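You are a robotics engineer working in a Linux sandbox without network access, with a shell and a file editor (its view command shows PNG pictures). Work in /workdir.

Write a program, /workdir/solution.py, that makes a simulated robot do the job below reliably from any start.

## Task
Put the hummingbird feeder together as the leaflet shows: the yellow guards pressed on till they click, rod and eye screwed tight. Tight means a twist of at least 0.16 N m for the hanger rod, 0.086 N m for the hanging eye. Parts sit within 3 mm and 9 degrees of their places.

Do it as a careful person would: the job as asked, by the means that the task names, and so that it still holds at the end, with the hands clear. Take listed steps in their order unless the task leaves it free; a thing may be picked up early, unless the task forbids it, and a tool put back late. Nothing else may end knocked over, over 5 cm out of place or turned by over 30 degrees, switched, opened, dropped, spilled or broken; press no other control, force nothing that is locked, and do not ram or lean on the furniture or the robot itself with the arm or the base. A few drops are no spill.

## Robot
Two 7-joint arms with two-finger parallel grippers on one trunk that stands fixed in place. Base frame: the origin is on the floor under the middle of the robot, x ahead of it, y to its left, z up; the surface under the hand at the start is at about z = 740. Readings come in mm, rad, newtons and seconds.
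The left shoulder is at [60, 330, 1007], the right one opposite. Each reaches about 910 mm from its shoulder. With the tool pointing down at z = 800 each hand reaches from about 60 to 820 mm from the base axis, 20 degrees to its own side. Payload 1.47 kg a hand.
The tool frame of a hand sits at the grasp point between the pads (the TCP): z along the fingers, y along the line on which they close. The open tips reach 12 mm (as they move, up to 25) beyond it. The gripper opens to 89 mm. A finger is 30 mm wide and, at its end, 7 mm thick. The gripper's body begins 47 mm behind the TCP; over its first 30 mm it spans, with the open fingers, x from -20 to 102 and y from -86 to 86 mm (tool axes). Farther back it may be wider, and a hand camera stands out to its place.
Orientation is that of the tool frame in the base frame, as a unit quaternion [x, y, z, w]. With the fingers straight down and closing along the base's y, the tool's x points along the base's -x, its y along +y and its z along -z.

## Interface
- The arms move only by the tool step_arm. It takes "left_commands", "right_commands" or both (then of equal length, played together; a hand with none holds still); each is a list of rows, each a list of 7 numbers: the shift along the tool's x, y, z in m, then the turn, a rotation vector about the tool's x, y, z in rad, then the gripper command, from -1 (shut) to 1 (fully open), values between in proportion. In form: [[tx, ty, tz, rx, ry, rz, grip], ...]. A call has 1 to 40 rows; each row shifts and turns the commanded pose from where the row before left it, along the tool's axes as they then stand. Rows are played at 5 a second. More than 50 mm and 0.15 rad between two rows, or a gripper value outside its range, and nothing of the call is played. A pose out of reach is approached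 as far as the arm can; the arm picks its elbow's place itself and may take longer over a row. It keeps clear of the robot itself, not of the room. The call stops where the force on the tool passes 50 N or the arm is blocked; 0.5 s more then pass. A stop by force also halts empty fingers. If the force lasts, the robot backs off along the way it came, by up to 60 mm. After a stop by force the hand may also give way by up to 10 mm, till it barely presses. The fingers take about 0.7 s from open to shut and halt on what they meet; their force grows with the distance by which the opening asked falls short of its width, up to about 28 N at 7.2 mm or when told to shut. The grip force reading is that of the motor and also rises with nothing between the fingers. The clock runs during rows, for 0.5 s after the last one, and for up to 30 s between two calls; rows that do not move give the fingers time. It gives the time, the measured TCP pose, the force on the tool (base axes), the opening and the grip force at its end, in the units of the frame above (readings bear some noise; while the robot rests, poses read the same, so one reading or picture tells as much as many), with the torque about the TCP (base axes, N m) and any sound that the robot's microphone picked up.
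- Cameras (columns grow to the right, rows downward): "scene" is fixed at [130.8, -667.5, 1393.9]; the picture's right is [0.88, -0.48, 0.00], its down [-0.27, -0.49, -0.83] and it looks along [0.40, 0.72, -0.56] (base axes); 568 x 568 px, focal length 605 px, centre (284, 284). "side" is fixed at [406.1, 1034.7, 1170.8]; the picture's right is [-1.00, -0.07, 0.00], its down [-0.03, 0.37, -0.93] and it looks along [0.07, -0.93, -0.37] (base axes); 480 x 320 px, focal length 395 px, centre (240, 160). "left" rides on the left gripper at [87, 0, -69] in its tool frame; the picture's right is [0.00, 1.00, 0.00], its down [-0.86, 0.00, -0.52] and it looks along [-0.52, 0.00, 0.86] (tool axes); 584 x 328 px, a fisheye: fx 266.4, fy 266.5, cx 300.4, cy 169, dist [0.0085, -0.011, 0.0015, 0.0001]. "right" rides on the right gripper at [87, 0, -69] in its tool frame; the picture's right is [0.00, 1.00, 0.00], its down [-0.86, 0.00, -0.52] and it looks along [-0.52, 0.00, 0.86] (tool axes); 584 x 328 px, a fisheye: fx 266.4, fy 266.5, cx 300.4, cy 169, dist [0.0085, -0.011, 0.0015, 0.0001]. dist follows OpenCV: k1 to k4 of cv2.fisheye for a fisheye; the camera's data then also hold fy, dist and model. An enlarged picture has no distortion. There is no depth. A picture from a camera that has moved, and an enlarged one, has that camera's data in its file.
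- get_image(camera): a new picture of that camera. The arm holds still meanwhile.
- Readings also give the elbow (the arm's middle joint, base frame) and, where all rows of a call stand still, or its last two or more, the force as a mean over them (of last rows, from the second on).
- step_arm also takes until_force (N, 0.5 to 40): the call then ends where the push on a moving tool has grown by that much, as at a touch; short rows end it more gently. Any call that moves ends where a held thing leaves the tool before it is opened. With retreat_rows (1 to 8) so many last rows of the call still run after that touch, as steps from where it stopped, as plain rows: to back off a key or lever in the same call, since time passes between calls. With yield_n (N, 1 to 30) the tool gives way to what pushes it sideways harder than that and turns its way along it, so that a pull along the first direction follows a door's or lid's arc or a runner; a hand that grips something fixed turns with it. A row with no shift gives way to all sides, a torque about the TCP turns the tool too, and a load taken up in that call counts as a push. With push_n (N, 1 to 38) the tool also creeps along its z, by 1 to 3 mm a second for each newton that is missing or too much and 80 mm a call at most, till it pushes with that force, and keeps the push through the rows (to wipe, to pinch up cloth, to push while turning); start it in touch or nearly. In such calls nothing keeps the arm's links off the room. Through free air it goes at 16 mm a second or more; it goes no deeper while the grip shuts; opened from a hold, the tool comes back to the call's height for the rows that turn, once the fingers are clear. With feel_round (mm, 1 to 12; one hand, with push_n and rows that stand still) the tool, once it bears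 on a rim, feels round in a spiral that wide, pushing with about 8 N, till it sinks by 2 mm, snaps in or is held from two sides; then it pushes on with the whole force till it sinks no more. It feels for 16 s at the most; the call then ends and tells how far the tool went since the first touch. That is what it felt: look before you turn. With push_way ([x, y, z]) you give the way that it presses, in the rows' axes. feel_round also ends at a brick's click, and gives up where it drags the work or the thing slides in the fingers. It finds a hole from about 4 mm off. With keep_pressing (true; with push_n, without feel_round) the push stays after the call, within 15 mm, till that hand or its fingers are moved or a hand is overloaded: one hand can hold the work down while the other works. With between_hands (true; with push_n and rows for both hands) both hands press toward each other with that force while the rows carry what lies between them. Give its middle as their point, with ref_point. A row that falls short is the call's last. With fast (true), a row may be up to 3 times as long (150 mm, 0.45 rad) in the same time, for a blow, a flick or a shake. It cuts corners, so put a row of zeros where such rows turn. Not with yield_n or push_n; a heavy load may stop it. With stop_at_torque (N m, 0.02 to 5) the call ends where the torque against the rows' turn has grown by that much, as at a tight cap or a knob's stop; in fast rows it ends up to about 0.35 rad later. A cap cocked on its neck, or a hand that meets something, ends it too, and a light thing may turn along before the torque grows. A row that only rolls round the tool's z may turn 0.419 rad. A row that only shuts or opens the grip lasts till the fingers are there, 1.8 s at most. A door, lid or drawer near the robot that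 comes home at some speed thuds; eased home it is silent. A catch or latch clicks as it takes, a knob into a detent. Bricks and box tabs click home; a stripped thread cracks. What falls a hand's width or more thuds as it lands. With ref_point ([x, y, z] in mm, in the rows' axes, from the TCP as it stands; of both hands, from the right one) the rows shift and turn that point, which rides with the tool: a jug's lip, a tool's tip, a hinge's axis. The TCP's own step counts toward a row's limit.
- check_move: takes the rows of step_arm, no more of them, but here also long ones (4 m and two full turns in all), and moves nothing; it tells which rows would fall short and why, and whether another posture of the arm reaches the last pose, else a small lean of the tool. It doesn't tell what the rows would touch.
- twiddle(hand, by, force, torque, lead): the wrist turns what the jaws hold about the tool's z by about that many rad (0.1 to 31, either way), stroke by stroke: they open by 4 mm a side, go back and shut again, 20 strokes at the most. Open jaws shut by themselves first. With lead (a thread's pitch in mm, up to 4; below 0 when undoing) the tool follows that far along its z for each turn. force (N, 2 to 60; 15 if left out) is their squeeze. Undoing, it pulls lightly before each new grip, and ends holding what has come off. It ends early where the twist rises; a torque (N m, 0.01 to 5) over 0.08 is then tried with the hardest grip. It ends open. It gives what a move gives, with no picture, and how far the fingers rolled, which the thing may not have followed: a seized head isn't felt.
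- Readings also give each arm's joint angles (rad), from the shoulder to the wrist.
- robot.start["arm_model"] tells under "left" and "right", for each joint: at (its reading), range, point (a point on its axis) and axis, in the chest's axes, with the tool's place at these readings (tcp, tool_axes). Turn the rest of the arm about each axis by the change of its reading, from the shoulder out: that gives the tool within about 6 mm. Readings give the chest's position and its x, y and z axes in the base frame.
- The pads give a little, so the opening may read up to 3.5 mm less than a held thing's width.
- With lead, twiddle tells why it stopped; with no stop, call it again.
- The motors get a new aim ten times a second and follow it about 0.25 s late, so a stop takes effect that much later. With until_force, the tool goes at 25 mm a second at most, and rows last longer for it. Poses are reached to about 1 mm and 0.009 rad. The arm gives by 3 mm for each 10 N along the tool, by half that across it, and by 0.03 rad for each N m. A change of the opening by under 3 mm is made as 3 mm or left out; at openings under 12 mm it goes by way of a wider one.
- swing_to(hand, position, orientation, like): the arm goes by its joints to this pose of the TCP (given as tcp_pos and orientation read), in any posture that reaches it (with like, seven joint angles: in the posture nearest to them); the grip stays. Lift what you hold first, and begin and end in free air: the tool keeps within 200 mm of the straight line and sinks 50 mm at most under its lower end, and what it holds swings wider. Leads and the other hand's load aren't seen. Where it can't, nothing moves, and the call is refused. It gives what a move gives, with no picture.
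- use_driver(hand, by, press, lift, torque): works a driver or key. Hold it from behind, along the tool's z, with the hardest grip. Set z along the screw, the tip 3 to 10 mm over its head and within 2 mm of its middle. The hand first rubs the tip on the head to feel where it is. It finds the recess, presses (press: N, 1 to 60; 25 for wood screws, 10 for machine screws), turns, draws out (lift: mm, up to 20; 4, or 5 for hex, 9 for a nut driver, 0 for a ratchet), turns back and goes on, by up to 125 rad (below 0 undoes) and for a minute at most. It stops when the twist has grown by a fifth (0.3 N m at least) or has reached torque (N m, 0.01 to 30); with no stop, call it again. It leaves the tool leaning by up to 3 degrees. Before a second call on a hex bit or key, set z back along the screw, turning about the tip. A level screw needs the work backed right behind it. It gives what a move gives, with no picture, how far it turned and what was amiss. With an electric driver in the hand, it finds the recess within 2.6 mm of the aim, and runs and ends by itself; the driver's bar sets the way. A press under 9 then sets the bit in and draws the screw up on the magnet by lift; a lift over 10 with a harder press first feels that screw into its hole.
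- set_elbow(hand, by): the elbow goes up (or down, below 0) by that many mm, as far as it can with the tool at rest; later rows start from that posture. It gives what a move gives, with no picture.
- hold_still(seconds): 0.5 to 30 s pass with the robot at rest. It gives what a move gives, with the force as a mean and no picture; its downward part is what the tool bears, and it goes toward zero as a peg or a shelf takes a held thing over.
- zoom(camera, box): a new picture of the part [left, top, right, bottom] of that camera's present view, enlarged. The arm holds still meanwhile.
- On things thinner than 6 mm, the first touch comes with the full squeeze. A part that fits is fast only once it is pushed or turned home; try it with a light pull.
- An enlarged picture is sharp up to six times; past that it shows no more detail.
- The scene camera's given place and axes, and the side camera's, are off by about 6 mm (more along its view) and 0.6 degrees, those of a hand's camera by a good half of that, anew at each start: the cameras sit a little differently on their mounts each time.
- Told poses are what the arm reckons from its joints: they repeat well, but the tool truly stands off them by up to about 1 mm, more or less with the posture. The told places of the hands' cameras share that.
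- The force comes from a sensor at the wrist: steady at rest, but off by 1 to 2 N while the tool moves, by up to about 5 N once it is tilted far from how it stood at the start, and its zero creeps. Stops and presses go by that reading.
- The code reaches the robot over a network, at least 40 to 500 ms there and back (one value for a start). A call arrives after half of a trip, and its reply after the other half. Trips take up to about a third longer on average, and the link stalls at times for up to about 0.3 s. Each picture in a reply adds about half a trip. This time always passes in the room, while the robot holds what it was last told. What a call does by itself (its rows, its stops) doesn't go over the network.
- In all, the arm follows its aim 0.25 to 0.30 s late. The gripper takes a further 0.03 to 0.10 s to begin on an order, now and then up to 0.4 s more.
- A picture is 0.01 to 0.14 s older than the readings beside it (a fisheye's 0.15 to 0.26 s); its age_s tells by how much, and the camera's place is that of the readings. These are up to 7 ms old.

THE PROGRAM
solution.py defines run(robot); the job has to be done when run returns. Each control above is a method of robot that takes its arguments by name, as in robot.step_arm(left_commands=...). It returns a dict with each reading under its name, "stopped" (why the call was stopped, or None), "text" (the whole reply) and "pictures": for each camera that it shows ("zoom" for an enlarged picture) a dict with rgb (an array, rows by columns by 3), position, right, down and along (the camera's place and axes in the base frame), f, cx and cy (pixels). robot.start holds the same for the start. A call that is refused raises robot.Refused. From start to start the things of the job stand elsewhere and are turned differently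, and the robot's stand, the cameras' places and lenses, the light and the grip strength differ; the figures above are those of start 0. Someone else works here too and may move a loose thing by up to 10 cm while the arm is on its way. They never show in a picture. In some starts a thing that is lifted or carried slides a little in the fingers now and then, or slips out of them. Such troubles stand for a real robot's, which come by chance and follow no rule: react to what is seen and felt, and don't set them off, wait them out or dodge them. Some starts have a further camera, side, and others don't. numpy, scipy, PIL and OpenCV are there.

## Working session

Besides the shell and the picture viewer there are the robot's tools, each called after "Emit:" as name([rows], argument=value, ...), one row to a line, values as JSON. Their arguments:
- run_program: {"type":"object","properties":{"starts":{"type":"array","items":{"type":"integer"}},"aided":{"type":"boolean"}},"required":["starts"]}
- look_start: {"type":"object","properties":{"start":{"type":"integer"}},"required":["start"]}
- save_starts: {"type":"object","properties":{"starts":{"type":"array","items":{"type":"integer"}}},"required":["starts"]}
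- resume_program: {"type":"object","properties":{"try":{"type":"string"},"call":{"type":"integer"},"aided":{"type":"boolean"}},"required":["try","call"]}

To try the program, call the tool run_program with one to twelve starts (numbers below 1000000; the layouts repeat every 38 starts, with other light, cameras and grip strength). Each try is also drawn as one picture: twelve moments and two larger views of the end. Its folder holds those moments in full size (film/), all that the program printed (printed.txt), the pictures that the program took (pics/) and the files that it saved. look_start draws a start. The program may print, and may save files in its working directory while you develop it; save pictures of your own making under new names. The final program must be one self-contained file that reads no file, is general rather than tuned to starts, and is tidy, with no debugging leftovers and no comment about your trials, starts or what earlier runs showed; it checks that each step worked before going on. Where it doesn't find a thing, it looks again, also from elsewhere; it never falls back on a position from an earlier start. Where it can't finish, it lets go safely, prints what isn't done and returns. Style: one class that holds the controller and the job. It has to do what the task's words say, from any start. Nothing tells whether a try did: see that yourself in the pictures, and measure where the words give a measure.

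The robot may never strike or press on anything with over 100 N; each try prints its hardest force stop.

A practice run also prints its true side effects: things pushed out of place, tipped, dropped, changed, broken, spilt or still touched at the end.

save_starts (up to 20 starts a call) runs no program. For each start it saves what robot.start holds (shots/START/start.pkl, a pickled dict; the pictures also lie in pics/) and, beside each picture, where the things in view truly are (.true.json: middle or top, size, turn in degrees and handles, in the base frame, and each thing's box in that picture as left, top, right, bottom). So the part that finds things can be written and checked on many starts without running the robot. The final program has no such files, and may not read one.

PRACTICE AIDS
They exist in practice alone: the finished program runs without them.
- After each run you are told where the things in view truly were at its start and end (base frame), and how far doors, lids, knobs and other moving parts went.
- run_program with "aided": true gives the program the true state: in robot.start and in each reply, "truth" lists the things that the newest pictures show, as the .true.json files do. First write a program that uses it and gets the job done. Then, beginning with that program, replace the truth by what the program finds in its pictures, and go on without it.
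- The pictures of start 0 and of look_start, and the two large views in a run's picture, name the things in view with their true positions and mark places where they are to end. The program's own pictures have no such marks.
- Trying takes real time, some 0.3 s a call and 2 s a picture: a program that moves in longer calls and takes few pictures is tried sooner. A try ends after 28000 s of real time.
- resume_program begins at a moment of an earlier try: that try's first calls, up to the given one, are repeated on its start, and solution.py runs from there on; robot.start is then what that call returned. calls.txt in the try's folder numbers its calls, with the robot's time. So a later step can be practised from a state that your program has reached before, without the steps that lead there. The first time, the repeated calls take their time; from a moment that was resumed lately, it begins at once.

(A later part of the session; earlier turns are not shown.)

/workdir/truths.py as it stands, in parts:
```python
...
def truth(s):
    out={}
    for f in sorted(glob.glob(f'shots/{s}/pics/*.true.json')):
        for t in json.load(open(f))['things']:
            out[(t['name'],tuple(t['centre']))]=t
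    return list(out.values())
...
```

```bash
cd /workdir; cat exp.py; cat t3.py; cat lib.py; cat t4.py; cat truths.py; cat mont.py
```

```text
import time,pickle,os
LOG=open('log.txt','w')
def log(*a): print(*a,file=LOG,flush=True)
np.set_printoptions(precision=2,suppress=True,linewidth=220)
DOWN=np.diag([-1.,1.,-1.])
SH={'left':np.array([60,330,1007.]),'right':np.array([60,-330,1007.])}
CAM=frame([87.,0,-69],np.array([[0,1,0],[-.8558,0,-.5172],[-.5172,0,.8558]]).T)
def tool(yaw,pitch=0.): return turn('z',yaw)@DOWN@turn('y',pitch)
def tip(w): return np.sqrt(55**2-(w/2-9)**2)-29.9
def draw(view,solids,T,gap=1,col=(0,255,255),im=None):
    if im is None: im=view.rgb[:,:,::-1].copy()
    back=np.linalg.inv(T); p,t=visible_edges(solids,carry(back,view.T[:3,3]),gap,placed(view.screens,back))
    for u in project(view,carry(T,p)):
        if np.all(np.abs(u)<5000): cv2.circle(im,(int(round(u[0]*16)),int(round(u[1]*16))),14,col,-1,cv2.LINE_AA,4)
    return im
class X:
    def __init__(s,robot):
        s.r=robot; s.last=robot.start; s.n=0; s.views=[]
        if 'left_tcp_pos' not in s.last: s.last=robot.hold_still(seconds=.5)
        s.mount={h:pickle.load(open(f'/workdir/m_{h}.pkl','rb')) for h in SH}
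        s.grip={h:s.last[h+'_gripper_width']/44.4-1 for h in SH}; s.grip={h:float(np.clip(g,-1,1)) for h,g in s.grip.items()}; s.aim={h:s.pose(h) for h in SH}
    def pose(s,h): return frame(s.last[h+'_tcp_pos'],Rotation.from_quat(s.last[h+'_orientation']).as_matrix())
    def note(s,h,what):
        L=s.last; extra=[x for x in L['text'].split('\n') if not x.startswith(('left_','right_','chest','time','left joints','right joints'))]
        log(s.r._n,what,h,'t',L['time_s'],L[h+'_tcp_pos'],'F',L.get(h+'_mean force',L[h+'_contact_force']),'M',L[h+'_moment'],'w',L[h+'_gripper_width'],L[h+'_gripper_force'],*extra)
    def step(s,h,rows,what='',**k):
        s.last=s.r.step_arm(**{h+'_commands':[[float(x) for x in r] for r in rows]},**k); s.note(h,what+str(k or '')); return s.last
    def split(s,h,T):
        sw=Rotation.align_vectors([T[:3,2]],[-UP])[0]; yaw=bearing((sw.inv().as_matrix()@T[:3,:3]@DOWN)[:,0])
        return sw.as_rotvec(),wrap(yaw-bearing(T[:3,3]-SH[h])-180)
    def go(s,h,p,R=None,step=45.,rest=0,**k):
        A=s.aim[h]; B=frame(p,A[:3,:3] if R is None else R)
        (t0,f0),(t1,f1)=s.split(h,A),s.split(h,B); q=np.degrees(s.last[h+'_joint angles'][6])*(1 if h=='left' else -1); f0=q+wrap(f0-q)
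        if R is None: f1=f0+wrap(f1-f0)
        y0=f0+bearing(A[:3,3]-SH[h])+180; y1=f1+bearing(B[:3,3]-SH[h])+180
        n=max(1,int(np.ceil(max(np.linalg.norm(B[:3,3]-A[:3,3])/step,(abs(np.radians(y1-y0))+np.linalg.norm(t1-t0))/.145))))
        rows=[];P=A
        for u in np.arange(1,n+1)/n:
            Q=frame(A[:3,3]+u*(B[:3,3]-A[:3,3]),Rotation.from_rotvec(t0+u*(t1-t0)).as_matrix()@tool(y0+u*(y1-y0))); D=np.linalg.inv(P)@Q; P=Q
            rows.append([*D[:3,3]/1000,*Rotation.from_matrix(D[:3,:3]).as_rotvec(),s.grip[h]])
        rows+=[[0]*6+[s.grip[h]]]*rest
        for i in range(0,len(rows),40): L=s.step(h,rows[i:i+40],'go',**k)
        M=s.pose(h)
        if L['stopped']:
            d=unit(B[:3,3]-A[:3,3]); B=frame(A[:3,3]+d*((M[:3,3]-A[:3,3])@d),B[:3,:3])
        s.aim[h]=B
        if (np.linalg.norm(M[:3,3]-B[:3,3])>2.5 and abs(L[h+"_contact_force"][2])<4) or 'push_n' in k: log('  resync',M[:3,3]-B[:3,3]); s.aim[h]=M
        return L
    def by(s,h,d,**k): return s.go(h,s.aim[h][:3,3]+d,**k)
    def jaws(s,h,w,rest=0):
        s.grip[h]=float(np.clip(w/44.4-1,-1,1)); return s.step(h,[[0]*6+[s.grip[h]]]*(1+rest),'jaws')
    def still(s,h,t=.5): s.last=s.r.hold_still(seconds=t); s.note(h,'still')
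    def see(s,h,P,r):
        if h in SH:
            v=Record(T=s.pose(h)@CAM@s.mount[h],f=266.4,centre=np.array([300.4,169]),dist=[0,0,0,0]); W,H=584,328
        else: v=make_view(s.start0[h]); H,W=v.rgb.shape[:2]
        uv=project(v,P); k=v.f*r/np.linalg.norm(P-v.T[:3,3])
        L=s.r.zoom(camera=h,box=[float(x) for x in (max(0,uv[0]-k),max(0,uv[1]-k),min(W,uv[0]+k),min(H,uv[1]+k))])
        v=make_view(L['pictures']['zoom'],s.mount.get(h)); v.n=s.r._n; v.truth=L.get('truth')
        if h in SH:
            w=s.last[h+'_gripper_width']; t=tip(w); v.tool=v.told@np.linalg.inv(CAM)
            v.screens=placed([block([-16.5,w/2-.5,-30],[16.5,w/2+16,t+1.5]),block([-16.5,-w/2-16,-30],[16.5,-w/2+.5,t+1.5])],s.pose(h))
        s.views.append(v); return v
    def truth(s,v,name):
        for t in v.truth or []:
            if name in t['name'] or t['centre'][2]>772: log('    truth',t['name'],t['centre'],t['yaw'],t['tilt'],t['foot_top_z'])
    def fit(s,v,kind,T,yaws=(0,),span=6,spread=(2,2,.4,1e-5,1e-5,.1),solids=None):
        S=solids or SHAPES[kind]
        sc,T=edge_search(v,S,[T@frame(axes=turn('z',a)) for a in yaws],span)[0]
        x,sh=edge_fit([v],lambda x,w:(S,nudge(T,x),w.T),[0]*6,spread)
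        T=nudge(T,x); log('  fit',v.n,kind,T[:3,3],'yaw %.1f lean %.1f score %.2f share %.2f'%(bearing(T[:,0]),lean(T),sc,sh))
        cv2.imwrite(f'fit{v.n:03d}_{kind}.png',draw(v,S,T)); return T
    def pick(s,h,kind,P,yaw,width,tipz,yaws=(0,),r=35,hover=90,lift=60):
        P=np.array(P,float)
        s.go(h,[*s.aim[h][:2,3],max(s.aim[h][2,3],P[2]+hover+60)]); s.go(h,P+[0,0,hover+60],tool(yaw)); s.jaws(h,min(88,width+20)); s.go(h,P+[0,0,hover],rest=3)
        T=s.fit(s.see(h,P+[0,0,8],r),kind,frame(P),yaws)
        if kind in('flower','perch'):
            a=bearing(T[:,0]); yaw+=wrap(a-yaw,60 if kind=='flower' else 180)
        s.go(h,T[:3,3]+[0,0,tipz+tip(width)+12],tool(yaw)); s.by(h,[0,0,-12],step=6,rest=1); s.jaws(h,0); G=np.linalg.inv(s.pose(h))@T; log('  G0',G[:3,3])
        s.by(h,[0,0,lift],step=25,rest=3)
        T=s.pose(h)@G; T=s.fit(s.see(h,T[:3,3]+[0,0,8],min(r,60)),kind,T,span=3,spread=(2,2,.5,.03,.03,.05))
        G=np.linalg.inv(s.pose(h))@T; log('  G',G[:3,3]); return G
    def over(s,h,G,T,dz,**k):
        Q=frame(T[:3,3]+[0,0,dz],T[:3,:3])@np.linalg.inv(G); return s.go(h,Q[:3,3],Q[:3,:3],**k)
    def where(s,h,G,T): log('  rel',(s.pose(h)@G)[:3,3]-T[:3,3])
from shapefit import *
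import time
L=pickle.load(open('runs/006_start0/log.pkl','rb'))
F=[lathe([(18,0),(18,7),(16.1,9)],bore=4.45,petals=8)]
for h in ('right','left'):
    V=[make_view(l['pic']) for l in L if l['hand']==h and l['tag']=='flower']; obs=[]
    t=time.time()
    for v in V:
        sc,T=edge_search(v,F,[frame([520,-67,746],turn('z',a)) for a in range(0,60,10)],8)[0]
        x,sh=edge_fit([v],lambda x,w:(F,frame(x[:3],turn('z',x[3])),w.T),[*T[:3,3],bearing(T[:,0])],[2,2,5,5],gap=.7)
        obs.append(x); print(round(sc,2),round(sh,2),end='; ')
    print(time.time()-t)
    from scipy.optimize import least_squares
    def res(x):
        M=nudge(np.eye(4),x[:6]); P=np.array([x[6],x[7],753.])
        return np.concatenate([(project(v,P,v.told@M)-project(v,o[:3]+[0,0,7]))/v.f*np.linalg.norm(v.told[:3,3]-P) for v,o in zip(V,obs)]+[x[:3]/3*.1,x[3:6]/.006*.1])
    r=least_squares(res,[0]*6+[520,-67]); print(r.x[:3],np.degrees(r.x[3:6]),r.x[6:]); print(np.round(r.fun[:-6].reshape(-1,2),2).tolist())
    x,sh=edge_fit(V,lambda x,w:(F,frame([x[6],x[7],746],turn('z',x[8])),w.told@nudge(np.eye(4),x[:6])),[*r.x,10],[3,3,3,.01,.01,.01,2,2,3],spans=(1,.8,.6,.4),gap=.7)
    print(x[:3],np.degrees(x[3:6]),x[6:],sh)
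    pickle.dump(nudge(np.eye(4),x[:6]),open(f'm_{h}.pkl','wb'))
M=pickle.load(open('m_left.pkl','rb')); G=lambda tag:[make_view(l['pic'],M) for l in L if l['tag']==tag]
def flower(R,d,h,c,cz,hole): return [lathe([(R,0),(R,h-cz),(R-c,h)],bore=hole,petals=d)]
out=[]
def guard(r,h,h1,r2,d): return [lathe([(r,0),(r,h1),(r2,h)]),lathe([(d,h+.1),(d,h+.11)],rims=[1])]
ims=shapefit(G('guard'),guard,dict(r=8.5,h=14,h1=11,r2=6,d=1.8),frame([435,9,746]),free=(1,1,.3,0,0,0))
def perch(a,h,b,w,t,l,rb,lb,zb): return [block([-a,-a,0],[a,a,h]),block([-b,-b,h+.1],[b,b,h+.11]),block([a-1,-w,0],[l-1,w,t]),lathe([(rb-1.5,-lb-2),(rb,-lb),(rb,lb),(rb-1.5,lb+2)],T=frame([l,0,zb],turn('x',90)),rims=[])]
ims=shapefit(G('perch'),perch,dict(a=7.3,h=14.5,b=3.3,w=2.6,t=4.5,l=31,rb=2.5,lb=20,zb=2.5),frame([469.6,158.6,746],turn('z',-132)),free=(1,1,.3,0,0,.2)); out+=[cv2.resize(ims[1],(400,400))]
def eye(r,h,h2,r2,b,R,t,zc,roll):
    s=[lathe([(r,0),(r,h),(r2,h2)]),lathe([(b,-.11),(b,-.1)],rims=[0])]
    for k in range(16): s.append(lathe([(t,-1.8),(t,1.8)],rims=[],T=frame([0,0,zc],turn('z',roll*10)@turn('y',22.5*k))@frame([R,0,0])))
    return s
ims=shapefit(G('eye'),eye,dict(r=10.7,h=17,h2=21,r2=5,b=3.1,R=10.5,t=1.7,zc=30,roll=0),frame([467.4,64.8,756.6],turn('z',33)@turn('y',90)@turn('z',90)),free=(1,1,1,.1,.1,.1)); out+=[cv2.resize(i,(400,400)) for i in ims[:2]]
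def cover(R,t,rh,hh,b,p1,r1,h1,c1,p2,a,h2):
    s=[lathe([(R,0),(R,t)]),lathe([(rh,t),(rh,hh)],bore=b)]
    for k in range(4):
        T=frame(axes=turn('z',90*k)); s+=[lathe([(r1,t),(r1,h1-2),(r1-c1,h1)],T=T@frame([p1,0,0]),rims=[2]),block([p2-a,-a,t],[p2+a,a,h2],T)]
    return s
ims=shapefit(G('cover'),cover,dict(R=92,t=4,rh=14,hh=23.5,b=4.5,p1=47,r1=4,h1=23,c1=1,p2=78,a=3,h2=17),frame([636,305,746],turn('z',159)),free=(1,1,.3,0,0,.2),spans=(3,3,3,2,2,2,1.5,1,1,1,.7,.7,.5,.5),gap=1); out+=ims[:2]
def basin(R,ri,H,rp0,rp,hp,rs,Hs,c): return [lathe([(R,H-.2),(R,H)],bore=ri,rims=[1]),lathe([(rp0,3),(rp,hp)]),lathe([(rs,hp),(rs,Hs-1.6),(rs-c,Hs)],rims=[2])]
ims=shapefit(G('basin')+G('stud')+G('basinside'),basin,dict(R=82,ri=80,H=33,rp0=9,rp=7,hp=35,rs=4,Hs=68,c=1.2),frame([615,76,746]),free=(1,1,.1,0,0,0),spans=(4,4,3,3,2,2,1.5,1,1,1,.7,.7,.5,.5),gap=1,ps=3); out+=[ims[0],ims[3],ims[-1]]
mont(out,'v/a.png',4,440)
import glob,pickle
for f in sorted(glob.glob('/workdir/src/*.py')): exec(compile(open(f).read(),f,'exec'))
def draw(view,solids,T,gap=.8,col=(0,255,255),im=None,scale=1):
    if im is None: im=cv2.resize(view.rgb[:,:,::-1].copy(),None,fx=scale,fy=scale,interpolation=cv2.INTER_CUBIC)
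    back=np.linalg.inv(T)
    p,t=visible_edges(solids,carry(back,view.T[:3,3]),gap,placed(view.screens,back))
    for u in project(view,carry(T,p)):
        u=(u+.5)*scale-.5
        if np.all(np.abs(u)<5000): cv2.circle(im,(int(round(u[0]*16)),int(round(u[1]*16))),14,col,-1,cv2.LINE_AA,4)
    return im
from mont import mont
from lib import *
from truths import truth
import glob
def all_views():
    for s in range(38):
        st=pickle.load(open(f'shots/{s}/start.pkl','rb'))
        for h in('left','right'): yield s,make_view(st['pictures'][h]),truth(s)
    for d in sorted(glob.glob('runs/009_*')):
        s=int(d.split('start')[1])
        for o in pickle.load(open(d+'/out.pkl','rb'))[:3]: yield s,make_view(o['pic']),truth(s%38)
if __name__=='__main__':
    D={k:[] for k in('mat','wood','white','basin','red','yellow','black')}; mats=[]
    for s,v,T in all_views():
        im=v.rgb.astype(np.float32)+4
        teal=(im[...,1]>1.15*im[...,0])&(im[...,2]>1.05*im[...,0])&(im[...,1]>40)
        ref=np.median(im[teal],axis=0); mats.append(ref)
        L=np.log(im/ref)
        D['mat'].append(L[teal][::400])
        def add(k,P):
            u=project(v,np.array(P,float))
            ok=in_picture(v,u,8)&(u[:,1]<190)
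            if ok.any(): D[k].append(sample(L,u[ok]))
        for t in T:
            c=np.array(t['centre']); ring=lambda r,z:[[c[0]+r*np.cos(a),c[1]+r*np.sin(a),z] for a in np.arange(8)*.785]
            n=t['name']
            if 'flower' in n: add('white',ring(11,755))
            if 'basin' in n: add('basin',ring(70,775))
            if 'cover' in n: add('red',ring(65,750))
            if 'moat' in n: add('red',ring(14,762))
            if 'guard' in n: add('yellow',ring(4.5,756))
            if 'perch' in n: add('black',[c[:2].tolist()+[753]]-10*heading(t['yaw'])+np.zeros((1,3)))
        wood=(im[...,0]>1.15*im[...,1])&(im[...,1]>1.15*im[...,2])&(im[...,0]<1.8*im[...,1]); D['wood'].append(L[wood][::600])
    mats=np.array(mats); print(mats.min(0),np.median(mats,0),mats.max(0))
    im=np.full((600,1300,3),255,np.uint8)
    for x in np.arange(-.5,2.6,.5):
        for o in(0,650): cv2.line(im,(int(o+100+x*200),0),(int(o+100+x*200),600),(200,200,200)); cv2.putText(im,'%.1f'%x,(int(o+100+x*200),595),0,.4,0)
    for y in np.arange(-2,2.6,.5):
        cv2.line(im,(0,int(450-y*170)),(640,int(450-y*170)),(200,200,200)); cv2.putText(im,'%.1f'%y,(0,int(450-y*170)),0,.4,0)
        cv2.line(im,(650,int(200-y*170)),(1300,int(200-y*170)),(200,200,200)); cv2.putText(im,'%.1f'%y,(650,int(200-y*170)),0,.4,0)
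    for k,c in zip(D,[(200,200,0),(40,100,160),(255,0,255),(255,120,120),(0,0,255),(0,200,220),(0,0,0)]):
        for r,g,b in np.vstack(D[k]):
            cv2.circle(im,(int(100+(r-g)*200),int(450-(g-b)*170)),1,c,-1); cv2.circle(im,(int(750+(r-g)*200),int(200-g*170)),1,c,-1)
    cv2.imwrite('v/a.png',im)
import json,glob,pickle
def truth(s):
    out={}
    for f in sorted(glob.glob(f'shots/{s}/pics/*.true.json')):
        for t in json.load(open(f))['things']:
            out[(t['name'],tuple(t['centre']))]=t
    return list(out.values())
if __name__=='__main__':
    for s in range(38):
        T=truth(s)
        st=pickle.load(open(f'shots/{s}/start.pkl','rb'))
        print(s,len(T),list(st['pictures']),st['left_tcp_pos'],st['right_tcp_pos'])
        for n in sorted(set(t['name'] for t in T)):
            print('   ',n,[t['size'] for t in T if t['name']==n][0],[t['foot_top_z'] for t in T if t['name']==n][0],[(int(t['centre'][0]),int(t['centre'][1]),int(t['yaw']),t['tilt']) for t in T if t['name']==n])
import sys,cv2,numpy as np
def mont(files,out,cols=3,w=None,labels=None):
    ims=[cv2.imread(f) if isinstance(f,str) else f for f in files]
    if w: ims=[cv2.resize(i,(w,int(i.shape[0]*w/i.shape[1])),interpolation=cv2.INTER_CUBIC if w>i.shape[1] else cv2.INTER_AREA) for i in ims]
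    H=max(i.shape[0] for i in ims);W=max(i.shape[1] for i in ims)
    rows=(len(ims)+cols-1)//cols
    M=np.zeros((rows*H,cols*W,3),np.uint8)
    for k,i in enumerate(ims):
        i=i.copy()
        l=labels[k] if labels else (files[k].split('/')[-1][:-4] if isinstance(files[k],str) else str(k))
        cv2.putText(i,l,(3,12),0,0.4,(0,255,255),1)
        M[k//cols*H:k//cols*H+i.shape[0],k%cols*W:k%cols*W+i.shape[1]]=i
    cv2.imwrite(out,M)
if __name__=='__main__':
    mont(sys.argv[4:],sys.argv[1],int(sys.argv[2]),int(sys.argv[3]))
```

```bash
cd /workdir; cat e5.py; cat base.py | head -80; ls runs; nproc; free -g
```

```text
def run(robot):
    x=X(robot); h='right'; x.grip[h]=-1
    def tr(h='right'):
        v=x.see(h,np.array([600,30,815.]),70)
        for t in v.truth:
            if t['name'] in('hanger rod','feeder basin'): log('    truth',t['name'],t['centre'],t['yaw'],t['tilt'],t['foot_top_z'])
        return v
    x.jaws(h,36); x.aim[h]=x.pose(h); x.by(h,[0,0,70])
    R=tool(90,-30); A=np.array([601,27,807.5]); P=A-R@[4,0,25]
    x.go(h,P-R[:,2]*160+[0,0,30],R); x.go(h,P-R[:,2]*50,R,rest=3)
    T=x.fit(tr(),'rod',frame([601,27,802]),span=2,spread=(2,2,.3,.01,.01,1e-5)); A[:2]=T[:2,3]; P=A-R@[4,0,25]
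    g='left'; x.jaws(g,0); RL=tool(-88,-25); Q=np.array([601,27,785.7])+52*heading(92)-RL@[15,0,24.4]
    x.go(g,Q+[0,60,120],RL); x.go(g,Q+[0,0,8],RL,step=25); x.by(g,[0,0,-14],step=2,until_force=3); x.by(g,[0,0,-9],step=3,rest=2)
    x.go(h,P,R,step=12,rest=2,until_force=8); x.still(h); F0=np.array(x.last[h+'_mean force']); M0=np.array(x.last[h+'_moment']); x.jaws(h,0,rest=2); tr()
    robot.get_image(camera='scene'); robot.get_image(camera='left')
    for i in range(22):
        B=frame(A)@frame(axes=turn('z',-1.5))@frame(-A)@x.aim[h]; D=np.linalg.inv(x.aim[h])@B; x.aim[h]=B
        L=x.step(h,[[*D[:3,3]/1000,*Rotation.from_matrix(D[:3,:3]).as_rotvec(),-1]]+[[0]*6+[-1]]*3,'inch')
        F=np.array(L[h+'_mean force'])-F0; M=np.array(L[h+'_moment'])-M0
        log('  yaw %.1f'%bearing(-x.pose(h)[:,0]),'torque %.3f'%(M+np.cross((x.pose(h)[:3,3]-A)/1000,F))[2],'left',L['left_mean force'],L['left_moment'])
        if i%2==1: tr()
import time, pickle, os
import numpy as np
from scipy.spatial.transform import Rotation as Rot
DOWN=np.diag([-1.,1.,-1.])
def rz(a): return Rot.from_euler('z',a).as_matrix()
def tool(yaw,pitch=0.): return rz(np.radians(yaw))@DOWN@Rot.from_euler('y',np.radians(pitch)).as_matrix()
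CAMP=np.array([87.,0,-69]); CAMR=np.array([[0,1,0],[-.8558,0,-.5172],[-.5172,0,.8558]]).T
LOG=open('log.txt','w')
def log(*a): print(*a,file=LOG,flush=True)
class B:
    def __init__(s,robot):
        s.r=robot; s.last=robot.start; s.grip={'left':1.,'right':1.}; s.log=[]
        s.cmd={h:s.pose(h) for h in s.grip}; s.yaw={'left':0.,'right':0.}; s.pitch={'left':0.,'right':0.}
    def pose(s,h): return np.array(s.last[h+'_tcp_pos']),Rot.from_quat(s.last[h+'_orientation']).as_matrix()
    def step(s,h,rows,**k):
        t=time.time()
        s.last=s.r.step_arm(**{h+'_commands':rows},**k)
        L=s.last
        log(h,'t',L['time_s'],'real %.1f'%(time.time()-t),L[h+'_tcp_pos'],L[h+'_orientation'],'F',L[h+'_contact_force'],'M',L[h+'_moment'],'w',L[h+'_gripper_width'],L[h+'_gripper_force'],L['stopped'],L[h+'_joint angles'])
        return L
    def go(s,h,p,yaw=None,pitch=None,step=45.,sync=False,rest=0,**k):
        if sync: s.cmd[h]=s.pose(h)
        yaw=s.yaw[h] if yaw is None else yaw; pitch=s.pitch[h] if pitch is None else pitch
        p=np.array(p,float); p0,R0=s.cmd[h]
        n=max(1,int(np.ceil(max(np.linalg.norm(p-p0)/step,np.radians(np.hypot(yaw-s.yaw[h],pitch-s.pitch[h]))/.135))))
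        rows=[];pa,Ra=p0,R0
        for i in range(1,n+1):
            u=i/n; pb=p0+u*(p-p0); Rb=tool(s.yaw[h]+u*(yaw-s.yaw[h]),s.pitch[h]+u*(pitch-s.pitch[h]))
            rows.append([float(x) for x in [*(Ra.T@(pb-pa)/1000),*Rot.from_matrix(Ra.T@Rb).as_rotvec(),s.grip[h]]]); pa,Ra=pb,Rb
        rows+=[[0,0,0,0,0,0,s.grip[h]]]*rest
        for i in range(0,len(rows),40): L=s.step(h,rows[i:i+40],**k)
        s.cmd[h]=(p,Rb); s.yaw[h]=yaw; s.pitch[h]=pitch
        p1,R1=s.pose(h); log('   err',np.round(p1-p,2),np.round(Rot.from_matrix(R1@Rb.T).as_rotvec(),4))
        if L['stopped'] or 'until_force' in k: log('   ',L['text'].split('time_s')[0], [x for x in L['text'].split('\n') if not x.startswith(('left_','right_','chest','time'))]); s.cmd[h]=s.pose(h)
        return L
    def setgrip(s,h,g):
        s.grip[h]=g; return s.step(h,[[0,0,0,0,0,0,g]])
    def zoom(s,h,box,tag=''):
        L=s.r.zoom(camera=h,box=[float(x) for x in box]); z=L['pictures']['zoom']
        s.log.append(dict(tag=tag,hand=h,box=box,pic=z,last={k:v for k,v in s.last.items() if k not in('pictures','truth')},truth=L.get('truth')))
        log('zoom',tag,z['rgb'].shape,z['f'],z['cx'],z['cy'],z['position'],z['along'])
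        return L
    def see(s,h,P,r,tag=''):
        if h in s.grip:
            p,R=s.pose(h); c=CAMR.T@(R.T@(np.array(P)-p)-CAMP)
            th=np.arctan2(np.hypot(c[0],c[1]),c[2]); uv=266.4*th*c[:2]/np.hypot(c[0],c[1])+[300.4,169]; k=266.4*r/np.linalg.norm(c); W,H=584,328
        else:
            q=s.r.start['pictures'][h]; c=np.array([q['right'],q['down'],q['along']])@(np.array(P)-q['position']); uv=q['f']*c[:2]/c[2]+[q['cx'],q['cy']]; k=q['f']*r/c[2]; H,W=q['rgb'].shape[:2]
        return s.zoom(h,[max(0,uv[0]-k),max(0,uv[1]-k),min(W,uv[0]+k),min(H,uv[1]+k)],tag)
    def save(s,n='log.pkl'): pickle.dump(s.log,open(n,'wb'))
003_start0
004_start0
005_start0
006_start0
007_start0
008_start0
009_start39
009_start43
009_start44
009_start47
009_start58
009_start61
009_start63
009_start66
009_start67
009_start72
009_start73
009_start75
010_start0
011_start0
012_start0
013_start0
2
               total        used        free      shared  buff/cache   available
Mem:               3           0           3           0           0           3
Swap:              0           0           0
```

View /workdir/start0/pics/000_scene.png

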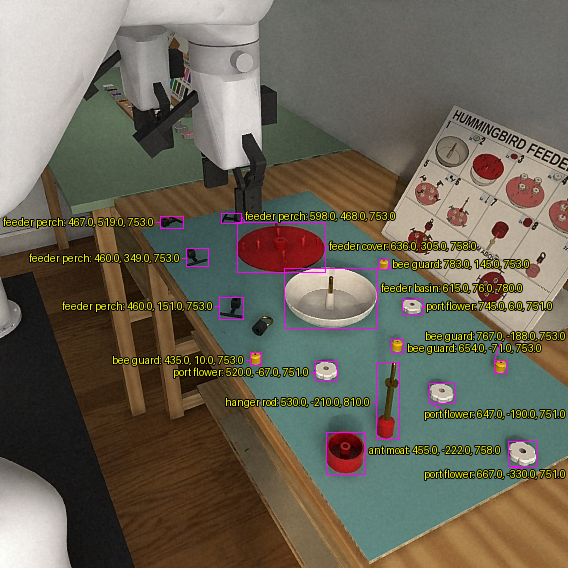

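```bash
cd /workdir; cat e3.py; grep -n "feel_round\|snap" -r runs/*/log.txt | cut -c1-260 | head; python3 -c "
import pickle,numpy as np
np.set_printoptions(precision=2,suppress=True)
st=pickle.load(open('shots/0/start.pkl','rb'))
print([k for k in st])
for h in('left','right'):
    m=st['arm_model'][h]; print(h,np.degrees(m['range']).round().tolist(),np.array(m['axis'])[6],np.array(m['tool_axes']),np.array(m['point']).round().tolist(),np.degrees(m['at']).round())
print({k:(v if k!='rgb' else v.shape) for k,v in st['pictures']['left'].items()})
P=np.array([[pickle.load(open(f'shots/{s}/start.pkl','rb'))[k] for k in('left_tcp_pos','right_tcp_pos')] for s in range(38)]);print(P.min(0),P.max(0), np.linalg.norm(P[:,0]-P[:,1],axis=1).min())
P=np.array([[pickle.load(open(f'shots/{s}/start.pkl','rb'))[k][6] for k in('left_joint angles','right_joint angles')] for s in range(38)]);print(np.degrees(P.min(0)),np.degrees(P.max(0)))
"; tail -5 runs/011_start0/log.txt | cut -c1-400; grep -h "stop" runs/*/log.txt | cut -c1-420 | tail -4
```

```text
def run(robot):
    t0=time.time()
    x=X(robot); out=[]
    def cam_at(h,p,yaw=180,pitch=31):
        R=tool(yaw,pitch); return x.go(h,np.array(p)-R@[87,0,-69],R,rest=3)
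    def shot(h):
        L=robot.get_image(camera=h); out.append(dict(hand=h,pic=L['pictures'][h],tool=x.pose(h),other=x.pose('left' if h=='right' else 'right'),last={k:v for k,v in x.last.items() if k!='pictures'},truth=L.get('truth')))
    log(tool(180,31)[:,2], tool(180,-31)[:,2])
    p=31 if tool(180,31)[0,2]>0 else -31
    x.go('right',[390,-330,1060]); x.go('left',[390,330,1060])
    cam_at('left',[600,300,1080],180,p); shot('left')
    cam_at('right',[600,-300,1080],180,p); shot('right')
    cam_at('right',[600,-30,1080],180,p); shot('right')
    x.go('right',[600,-250,860+60],tool(190),rest=3); shot('right')
    x.go('left',[520,300,850],tool(170),rest=3); shot('left')
    pickle.dump(out,open('out.pkl','wb')); log('real',t0,time.time())
runs/008_start0/log.txt:16:8 go{'until_force': 30} left t 155.1 [568.9, -5.1, 835.2] F [-1.1, 0.5, 4.0] M [0.07, 0.03, 0.01] w 0.0 22.3 heard: snap stopped in row 15 (left hand): the force on the tool changed by as much as was asked; the commanded pose now lie
['stopped', 'text', 'time_s', 'left_tcp_pos', 'left_orientation', 'left_contact_force', 'left_moment', 'left_gripper_width', 'left_gripper_force', 'left_joint angles', 'left_elbow', 'right_tcp_pos', 'right_orientation', 'right_contact_force', 'right_moment', 'right_gripper_width', 'right_gripper_force', 'right_joint angles', 'right_elbow', 'chest position', 'chest axes', 'pictures', 'arm_model']
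left [[-175.0, 175.0], [-116.0, 118.0], [-175.0, 175.0], [-3.0, 181.0], [-175.0, 175.0], [-95.0, 178.0], [-175.0, 175.0]] [-0.  0.  1.] [[-1. -0. -0.]
 [-0.  1.  0.]
 [ 0.  0. -1.]] [[60.0, 330.0, 0.0], [60.0, 330.0, 0.0], [-44.0, 457.0, 243.0], [-0.0, 444.0, 268.0], [317.0, 295.0, 295.0], [317.0, 295.0, 295.0], [384.0, 259.0, 198.0]] [  51.  -34.  -29.  129.  -16.   82. -151.]
right [[-175.0, 175.0], [-116.0, 118.0], [-175.0, 175.0], [-3.0, 181.0], [-175.0, 175.0], [-95.0, 178.0], [-175.0, 175.0]] [-0.  0. -1.] [[-1.  0.  0.]
 [ 0.  1.  0.]
 [-0.  0. -1.]] [[60.0, -330.0, 0.0], [60.0, -330.0, 0.0], [32.0, -352.0, 291.0], [71.0, -317.0, 297.0], [334.0, -85.0, 312.0], [334.0, -85.0, 312.0], [390.0, -34.0, 215.0]] [  38.   -7.    4.  107.    0.   80. -138.]
{'position': array([ 298. ,  258.3, 1124.4]), 'right': array([-0.,  1., -0.]), 'down': array([0.86, 0.  , 0.52]), 'along': array([ 0.52, -0.  , -0.86]), 'f': 266.4, 'cx': 300.4, 'cy': 169.0, 'fy': 266.5, 'dist': array([ 0.01, -0.01,  0.  ,  0.  ]), 'model': 'fisheye', 'age_s': 0.22, 'rgb': (328, 584, 3)}
[[ 368.1   -1.6  993.8]
 [ 346.4 -656.8  997.5]] [[ 542.2  316.5 1100.8]
 [ 551.   -34.3 1101.4]] 273.3900693148893
[-155.21 -158.02] [-138.43  164.73]
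  yaw 132.86491665344786
63 inch right t 301.9 [603.6, 26.9, 921.1] F [-3.13, -5.44, 12.99] M [-0.19, 0.22, 0.05] w 6.0 27.0
  yaw 127.38260556925208
    truth feeder basin [600.0, 31.0, 780.0] 96.0 0 [746.0, 814.0]
    truth hanger rod [600.0, 31.0, 867.0] 14.0 0 [802.0, 931.0]
29 fwd{'stop_at_torque': 0.08} right t 251.3 [601.0, 27.7, 912.0] F [-0.7, -2.1, 3.7] M [0.08, -0.05, 0.04] w 17.6 28.1
33 fwd{'stop_at_torque': 0.08} right t 262.3 [601.0, 28.2, 911.2] F [-1.4, -1.2, 4.1] M [0.08, 0.01, 0.03] w 17.6 27.5
37 fwd{'stop_at_torque': 0.08} right t 271.6 [601.5, 27.8, 911.4] F [0.4, -1.3, 0.9] M [0.03, 0.04, 0.02] w 17.6 27.5 stopped in row 7 (right hand): the torque grew by the amount asked; the commanded pose is now the measured one
10 go{'until_force': 3} left t 291.3 [599.2, 76.6, 814.4] F [-0.2, -0.3, 1.0] M [0.06, -0.01, 0.0] w 0.0 22.6 stopped in row 6 (left hand): the force on the tool changed by as much as was asked; the commanded pose now lies on the row's line, as far along as the tool got
```

```bash
cd /workdir; cat e4.py | head -40; grep "fwd\|truth" runs/011_start0/log.txt | cut -c1-150 | head -24; cut -c1-200 runs/008_start0/log.txt | sed -n 1,45p; python3 -c "
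from truths import *
import numpy as np
R={'feeder basin':82,'feeder cover':92,'port flower':18,'bee guard':8.5,'feeder perch':26,'hanger rod':12,'ant moat':25}
out=[]
for s in range(38):
    T=[t for t in truth(s) if t['name'] in R]
    g=min(np.hypot(a['centre'][0]-b['centre'][0],a['centre'][1]-b['centre'][1])-R[a['name']]-R[b['name']] for i,a in enumerate(T) for b in T[:i])
    b=[t['centre'][:2] for t in T if 'basin' in t['name']]
    out.append((s,len(T),round(g),b))
print(out); print(set(t['name'] for s in range(38) for t in truth(s))); print(truth(0)[0])
import pickle
for s in range(38):
    st=pickle.load(open(f'shots/{s}/start.pkl','rb'))
    if st['right_tcp_pos'][1]<-100 or st['left_tcp_pos'][1]<100: print(s,st['left_tcp_pos'],st['right_tcp_pos'],round(np.degrees(st['left_joint angles'][6])),round(np.degrees(st['right_joint angles'][6])),st['right_orientation'])
"
```

```text
def run(robot):
    x=X(robot); h='right'; x.grip[h]=-1
    def q7(): return x.last[h+'_joint angles'][6]
    def rows(a,dz=0):
        n=int(np.ceil(abs(a)/.41)); return [[0,0,dz/n/1000,0,0,a/n,x.grip[h]]]*n
    def tr():
        v=x.see(h,np.array([600,30,850.]),80)
        for t in v.truth:
            if t['name'] in('hanger rod','feeder basin'): log('    truth',t['name'],t['centre'],t['yaw'],t['tilt'],t['foot_top_z'])
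        return v
    x.jaws(h,28); x.aim[h]=x.pose(h); R=tool(bearing(-x.pose(h)[:,0])); x.go(h,[601,27.5,802+95+25-9],R,rest=3)
    T=x.fit(tr(),'rod',frame([601,27.5,802]),span=2,spread=(2,2,.3,.01,.01,1e-5))
    x.go(h,carry(T,[0,0,95])+[0,0,25-9],R,step=5,rest=1)
    x.jaws(h,0); x.step(h,[[0,0,.003,0,0,0,-1]]*2,'press')
    for i in range(20):
        x.step(h,[[0,0,0,0,0,.04,-1]]*2+[[0]*6+[-1]]*3,'inch'); log('  yaw',bearing(-x.pose(h)[:,0]))
        if i%2==1: tr()
    truth feeder basin [601.0, 30.0, 780.0] 96.0 0 [746.0, 814.0]
    truth hanger rod [601.0, 30.0, 874.0] -118.0 0 [809.0, 938.0]
9 fwd{'stop_at_torque': 0.08} right t 200.3 [601.4, 28.9, 918.0] F [1.1, 1.6, 4.6] M [0.03, 0.12, 0.01] w 17.6 27.6
13 fwd{'stop_at_torque': 0.08} right t 210.5 [601.7, 28.3, 917.4] F [-0.7, -0.9, 4.6] M [0.02, 0.13, 0.02] w 17.9 27.3
17 fwd{'stop_at_torque': 0.08} right t 220.7 [601.1, 27.8, 915.9] F [-0.4, -0.7, 3.7] M [0.05, 0.11, 0.03] w 17.6 27.9
21 fwd{'stop_at_torque': 0.08} right t 230.8 [601.4, 27.3, 914.7] F [-0.1, -1.7, 3.4] M [-0.01, -0.1, 0.01] w 17.6 27.7
25 fwd{'stop_at_torque': 0.08} right t 240.8 [601.2, 27.0, 913.9] F [-1.3, -2.6, 4.5] M [-0.01, 0.12, 0.0] w 17.9 27.9
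29 fwd{'stop_at_torque': 0.08} right t 251.3 [601.0, 27.7, 912.0] F [-0.7, -2.1, 3.7] M [0.08, -0.05, 0.04] w 17.6 28.1
33 fwd{'stop_at_torque': 0.08} right t 262.3 [601.0, 28.2, 911.2] F [-1.4, -1.2, 4.1] M [0.08, 0.01, 0.03] w 17.6 27.5
37 fwd{'stop_at_torque': 0.08} right t 271.6 [601.5, 27.8, 911.4] F [0.4, -1.3, 0.9] M [0.03, 0.04, 0.02] w 17.6 27.5 stopped in row 7 (right hand): t
    truth feeder basin [601.0, 27.0, 780.0] 98.0 0 [746.0, 814.0]
    truth hanger rod [601.0, 27.0, 867.0] 22.0 0 [802.0, 931.0]
    truth feeder basin [601.0, 27.0, 780.0] 98.0 0 [746.0, 814.0]
    truth hanger rod [601.0, 27.0, 867.0] 22.0 0 [802.0, 931.0]
    truth feeder basin [601.0, 28.0, 780.0] 98.0 0 [746.0, 814.0]
    truth hanger rod [601.0, 28.0, 866.0] 22.0 0 [802.0, 931.0]
    truth feeder basin [601.0, 28.0, 780.0] 98.0 0 [746.0, 814.0]
    truth hanger rod [601.0, 28.0, 866.0] 18.0 0 [802.0, 931.0]
    truth feeder basin [601.0, 29.0, 780.0] 98.0 0 [746.0, 814.0]
    truth hanger rod [601.0, 29.0, 866.0] 16.0 0 [802.0, 931.0]
    truth feeder basin [600.0, 31.0, 780.0] 96.0 0 [746.0, 814.0]
    truth hanger rod [600.0, 31.0, 867.0] 14.0 0 [802.0, 931.0]
2 jaws left t 145.1 [546.2, -24.7, 820.8] F [0.04, 0.17, 1.07] M [0.0, 0.03, 0.0] w 30.4 0.1
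3 go left t 146.7 [546.3, -24.7, 878.0] F [-0.2, 0.14, 0.65] M [-0.01, -0.02, 0.01] w 30.4 0.1
  resync [-0.2  0.2 -2.8]
    truth feeder basin [600.0, 31.0, 780.0] 96.0 0 [746.0, 814.0]
    truth feeder cover [600.0, 30.0, 794.0] 136.0 0 [782.0, 806.0]
    truth port flower [568.0, -4.0, 791.0] 16.0 0 [786.0, 796.0]
    truth feeder perch [467.0, 519.0, 753.0] 20.0 0 [746.0, 761.0]
    truth feeder perch [537.0, -35.0, 794.0] -135.0 0 [786.0, 801.0]
    truth feeder perch [460.0, 349.0, 753.0] -88.0 0 [746.0, 761.0]
    truth feeder perch [598.0, 468.0, 753.0] 142.0 0 [746.0, 761.0]
    truth bee guard [568.0, -4.0, 805.0] 38.0 0 [798.0, 812.0]
    truth hanger rod [530.0, -210.0, 810.0] 0.0 0 [746.0, 875.0]
5 jaws left t 148.2 [546.3, -24.7, 877.9] F [-0.14, 0.12, 0.37] M [0.0, -0.02, 0.01] w 0.0 23.0
6 go left t 149.6 [568.0, -4.1, 844.7] F [0.1, 0.1, 0.5] M [-0.01, 0.02, 0.0] w 0.0 22.6
7 go{'until_force': 3} left t 151.6 [568.1, -4.5, 836.3] F [0.1, 0.1, 1.3] M [0.01, 0.02, 0.0] w 0.0 21.7 stopped in row 5 (left hand): the force on the tool changed by as much as was asked; the comma
8 go{'until_force': 30} left t 155.1 [568.9, -5.1, 835.2] F [-1.1, 0.5, 4.0] M [0.07, 0.03, 0.01] w 0.0 22.3 heard: snap stopped in row 15 (left hand): the force on the tool changed by as much as was 
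9 still left t 156.2 [568.4, -4.9, 835.2] F [0.66, -0.34, 3.21] M [0.04, -0.01, -0.01] w 0.0 22.1
10 go left t 157.9 [567.9, -4.2, 894.4] F [-0.05, 0.04, 0.61] M [0.0, 0.01, 0.01] w 0.0 23.0
11 jaws left t 159.1 [567.9, -4.2, 894.3] F [0.13, 0.02, 0.55] M [0.0, 0.04, 0.0] w 40.0 0.1
    truth feeder basin [601.0, 30.0, 780.0] 96.0 0 [746.0, 814.0]
    truth feeder cover [600.0, 30.0, 794.0] 136.0 0 [782.0, 806.0]
    truth port flower [568.0, -4.0, 791.0] 16.0 0 [786.0, 796.0]
    truth feeder perch [537.0, -35.0, 794.0] -134.0 0 [786.0, 801.0]
    truth bee guard [783.0, 145.0, 753.0] 19.0 0 [746.0, 760.0]
    truth bee guard [567.0, -4.0, 804.0] 38.0 0 [796.0, 811.0]
    truth bee guard [654.0, -71.0, 753.0] 92.0 0 [746.0, 760.0]
    truth bee guard [767.0, -188.0, 753.0] 157.0 0 [746.0, 760.0]
    truth hanger rod [530.0, -210.0, 810.0] 0.0 0 [746.0, 875.0]
13 go left t 161.6 [500.5, 99.1, 949.1] F [0.2, -0.1, 0.6] M [0.02, 0.04, 0.01] w 40.0 0.0
14 go left t 163.8 [400.6, 350.0, 997.4] F [0.3, -0.1, 0.7] M [0.02, 0.04, 0.01] w 40.0 0.1
  resync [ 0.6  0.  -2.6]
15 go right t 164.6 [329.5, -399.4, 1006.0] F [0.4, -0.1, -0.2] M [0.02, 0.06, -0.01] w 88.8 0.1
16 go right t 166.8 [529.8, -209.9, 1005.9] F [-0.1, 0.0, 0.0] M [0.0, -0.01, -0.01] w 88.8 0.1
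17 jaws right t 168.2 [529.8, -209.9, 1005.9] F [0.28, -0.24, 0.0] M [0.04, 0.07, 0.0] w 25.6 0.0
18 go right t 169.9 [530.0, -210.4, 946.2] F [0.58, -0.1, -0.28] M [0.02, 0.06, -0.01] w 25.6 0.1
  fit 19 rod [ 529.95 -211.06  746.  ] yaw 0.0 lean 0.0 score 0.72 share 0.81
20 go right t 171.2 [530.5, -210.8, 881.9] F [0.2, 0.0, 0.1] M [0.0, 0.02, -0.02] w 25.6 0.1
21 go right t 172.5 [530.1, -211.1, 869.9] F [0.3, -0.1, 0.1] M [0.01, 0.05, 0.0] w 25.6 0.1
22 jaws right t 173.7 [530.1, -211.2, 869.7] F [0.3, -0.13, 0.06] M [0.05, 0.04, -0.01] w 6.0 27.2
  G0 [ -0.11  -0.41 123.7 ]
23 go right t 175.8 [529.7, -210.9, 959.5] F [0.14, -0.31, -0.14] M [0.05, 0.04, 0.0] w 6.0 27.2
  fit 24 rod [ 529.65 -212.14  835.83] yaw 0.1 lean 0.2 score 0.78 share 0.74
  G [ -0.24   0.97 123.68]
25 go right t 178.5 [560.3, 20.1, 979.8] F [0.64, 0.19, -0.31] M [0.03, 0.06, 0.0] w 6.0 27.1
  fit 26 cover [599.97  28.79 781.09] yaw 135.8 lean 0.0 score 0.55 share 0.76
[(0, 16, 39, [[615.0, 76.0]]), (1, 16, 22, [[652.0, 23.0]]), (2, 16, 22, [[720.0, -62.0]]), (3, 16, 18, [[598.0, -168.0]]), (4, 16, 33, [[604.0, -60.0]]), (5, 16, 20, [[737.0, -135.0]]), (6, 16, 25, [[605.0, 80.0]]), (7, 16, 16, [[401.0, -89.0]]), (8, 16, 20, [[605.0, 30.0]]), (9, 16, 27, [[568.0, -110.0]]), (10, 16, 17, [[605.0, -20.0]]), (11, 16, 22, [[760.0, -75.0]]), (12, 16, 21, [[597.0, -32.0]]), (13, 16, 26, [[705.0, -70.0]]), (14, 16, 22, [[660.0, -53.0]]), (15, 16, 31, [[570.0, 3.0]]), (16, 16, 21, [[598.0, -38.0]]), (17, 16, 33, [[606.0, -79.0]]), (18, 16, 25, [[555.0, -20.0]]), (19, 16, 28, [[650.0, -85.0]]), (20, 16, 25, [[550.0, -11.0]]), (21, 16, 16, [[605.0, -20.0]]), (22, 16, 23, [[616.0, 123.0]]), (23, 16, 10, [[705.0, 30.0]]), (24, 16, 30, [[601.0, -112.0]]), (25, 16, 23, [[547.0, -63.0]]), (26, 16, 28, [[652.0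, -61.0]]), (27, 16, 36, [[629.0, 44.0]]), (28, 16, 39, [[682.0, -110.0]]), (29, 16, 26, [[537.0, 16.0]]), (30, 16, 29, [[655.0, -70.0]]), (31, 16, 15, [[554.0, -92.0]]), (32, 16, 41, [[735.0, 47.0]]), (33, 16, 22, [[688.0, -28.0]]), (34, 16, 26, [[648.0, -98.0]]), (35, 16, 32, [[533.0, -10.0]]), (36, 16, 18, [[645.0, 27.0]]), (37, 16, 28, [[655.0, 80.0]])]
{'feeder basin', 'feeder perch', 'ant moat', 'feeder cover', 'port flower', 'bee guard', 'hanger rod'}
{'name': 'feeder basin', 'centre': [615.0, 76.0, 780.0], 'size': [164.0, 164.0, 68.0], 'yaw': 96.0, 'tilt': 0, 'foot_top_z': [746.0, 814.0], 'box': [157, 150, 219, 183]}
1 [485.4, 222.9, 1000.9] [416.5, -201.4, 1053.4] -145 -139 [0.001, 1.0, 0.0, 0.0]
2 [452.4, 96.9, 1003.8] [375.4, -270.3, 1067.5] -149 -139 [0.0, 1.0, 0.001, 0.0]
3 [461.2, 44.2, 1009.4] [346.4, -307.0, 1100.5] -144 -142 [0.0, 1.0, 0.0, 0.0]
4 [440.8, 141.1, 1044.6] [490.2, -294.7, 997.5] -151 -158 [0.0, 1.0, 0.0, 0.0]
5 [460.3, 48.5, 1006.3] [445.0, -363.5, 1050.9] -145 157 [0.001, 1.0, 0.0, 0.0]
6 [426.7, 179.3, 1027.8] [435.0, -159.1, 1053.6] -154 -139 [0.002, 1.0, 0.0, 0.001]
7 [384.5, 75.6, 1086.2] [419.7, -194.7, 1065.2] -142 -139 [0.0, 1.0, 0.0, 0.0]
8 [503.9, 104.4, 1003.4] [403.7, -226.3, 1068.0] -152 -139 [0.0, 1.0, 0.0, 0.0]
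9 [446.3, 121.9, 993.8] [368.3, -280.2, 1083.2] -151 -139 [0.0, 1.0, 0.0, 0.0]
10 [385.6, 67.0, 1098.8] [389.2, -251.0, 1100.4] -142 -139 [0.001, 1.0, 0.0, 0.001]
11 [445.3, 125.9, 1058.4] [428.1, -175.4, 998.6] -151 -140 [0.0, 1.0, 0.0, 0.0]
12 [452.0, 98.8, 1036.5] [382.9, -259.2, 1100.2] -150 -139 [0.0, 1.0, 0.0, 0.001]
13 [445.2, 127.9, 1022.0] [440.4, -223.0, 1057.5] -149 -133 [0.001, 1.0, 0.0, 0.0]
14 [462.1, 27.8, 1052.5] [402.0, -420.2, 1055.0] -142 148 [0.0, 1.0, 0.001, 0.0]
15 [381.3, 92.9, 1084.3] [404.2, -225.8, 1033.5] -140 -138 [0.001, 1.0, -0.001, 0.0]
16 [434.3, 160.1, 1029.8] [438.3, -224.5, 1081.3] -153 -134 [0.001, 1.0, -0.001, -0.001]
17 [462.8, -1.6, 1011.6] [375.2, -398.7, 1098.7] -139 146 [0.0, 1.0, 0.001, 0.001]
18 [434.7, 157.4, 995.7] [399.3, -234.1, 1074.5] -153 -139 [0.0, 1.0, 0.0, 0.0]
19 [384.6, 74.3, 1067.1] [393.8, -243.2, 1056.7] -142 -139 [0.0, 1.0, 0.0, 0.001]
20 [447.4, 116.7, 1028.4] [413.0, -208.4, 1043.6] -151 -138 [-0.002, 1.0, 0.0, 0.001]
21 [456.6, 74.8, 996.4] [366.7, -282.4, 1087.9] -147 -139 [0.0, 1.0, 0.0, 0.0]
22 [374.3, 114.0, 1067.8] [415.9, -202.5, 1030.8] -138 -139 [0.0, 1.0, 0.0, 0.0]
23 [452.4, 98.1, 1026.9] [393.8, -242.8, 1081.1] -150 -139 [0.0, 1.0, 0.0, 0.001]
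24 [389.4, 43.4, 1088.4] [406.4, -349.3, 1046.1] -140 156 [-0.001, 1.0, 0.0, 0.001]
25 [440.8, 141.1, 1055.8] [384.9, -256.9, 1099.9] -151 -139 [0.001, 1.0, -0.001, 0.001]
26 [448.4, 112.6, 1031.1] [479.4, -346.6, 1056.2] -151 165 [0.002, 1.0, 0.001, 0.0]
27 [368.1, 280.2, 1100.8] [372.4, -121.8, 1081.1] -146 -138 [0.0, 1.0, 0.0, 0.0]
28 [447.9, 116.0, 1057.6] [391.5, -246.4, 1101.4] -151 -139 [0.0, 1.0, -0.001, 0.001]
29 [452.2, 99.2, 1033.6] [551.0, -325.1, 1026.6] -150 -155 [0.001, 1.0, 0.0, 0.001]
30 [388.6, 47.2, 1093.5] [386.6, -254.1, 1076.9] -140 -139 [0.0, 1.0, 0.0, 0.0]
31 [388.9, 42.3, 1100.4] [351.9, -300.4, 1096.2] -140 -137 [0.0, 1.0, 0.0, 0.0]
32 [542.2, 316.5, 1015.3] [459.3, -656.8, 1080.0] -149 139 [0.0, 1.0, 0.0, 0.0]
33 [376.7, 107.0, 1091.1] [390.0, -249.2, 1081.8] -139 -139 [0.0, 1.0, 0.0, 0.0]
34 [455.9, 78.0, 1047.7] [398.4, -235.5, 1079.2] -148 -139 [0.0, 1.0, 0.0, 0.0]
35 [418.0, 198.5, 1086.4] [404.6, -224.6, 1034.4] -155 -138 [0.0, 1.0, -0.001, 0.0]
36 [433.5, 161.9, 1059.5] [412.4, -209.9, 1050.8] -153 -138 [0.0, 1.0, 0.0, 0.0]
```

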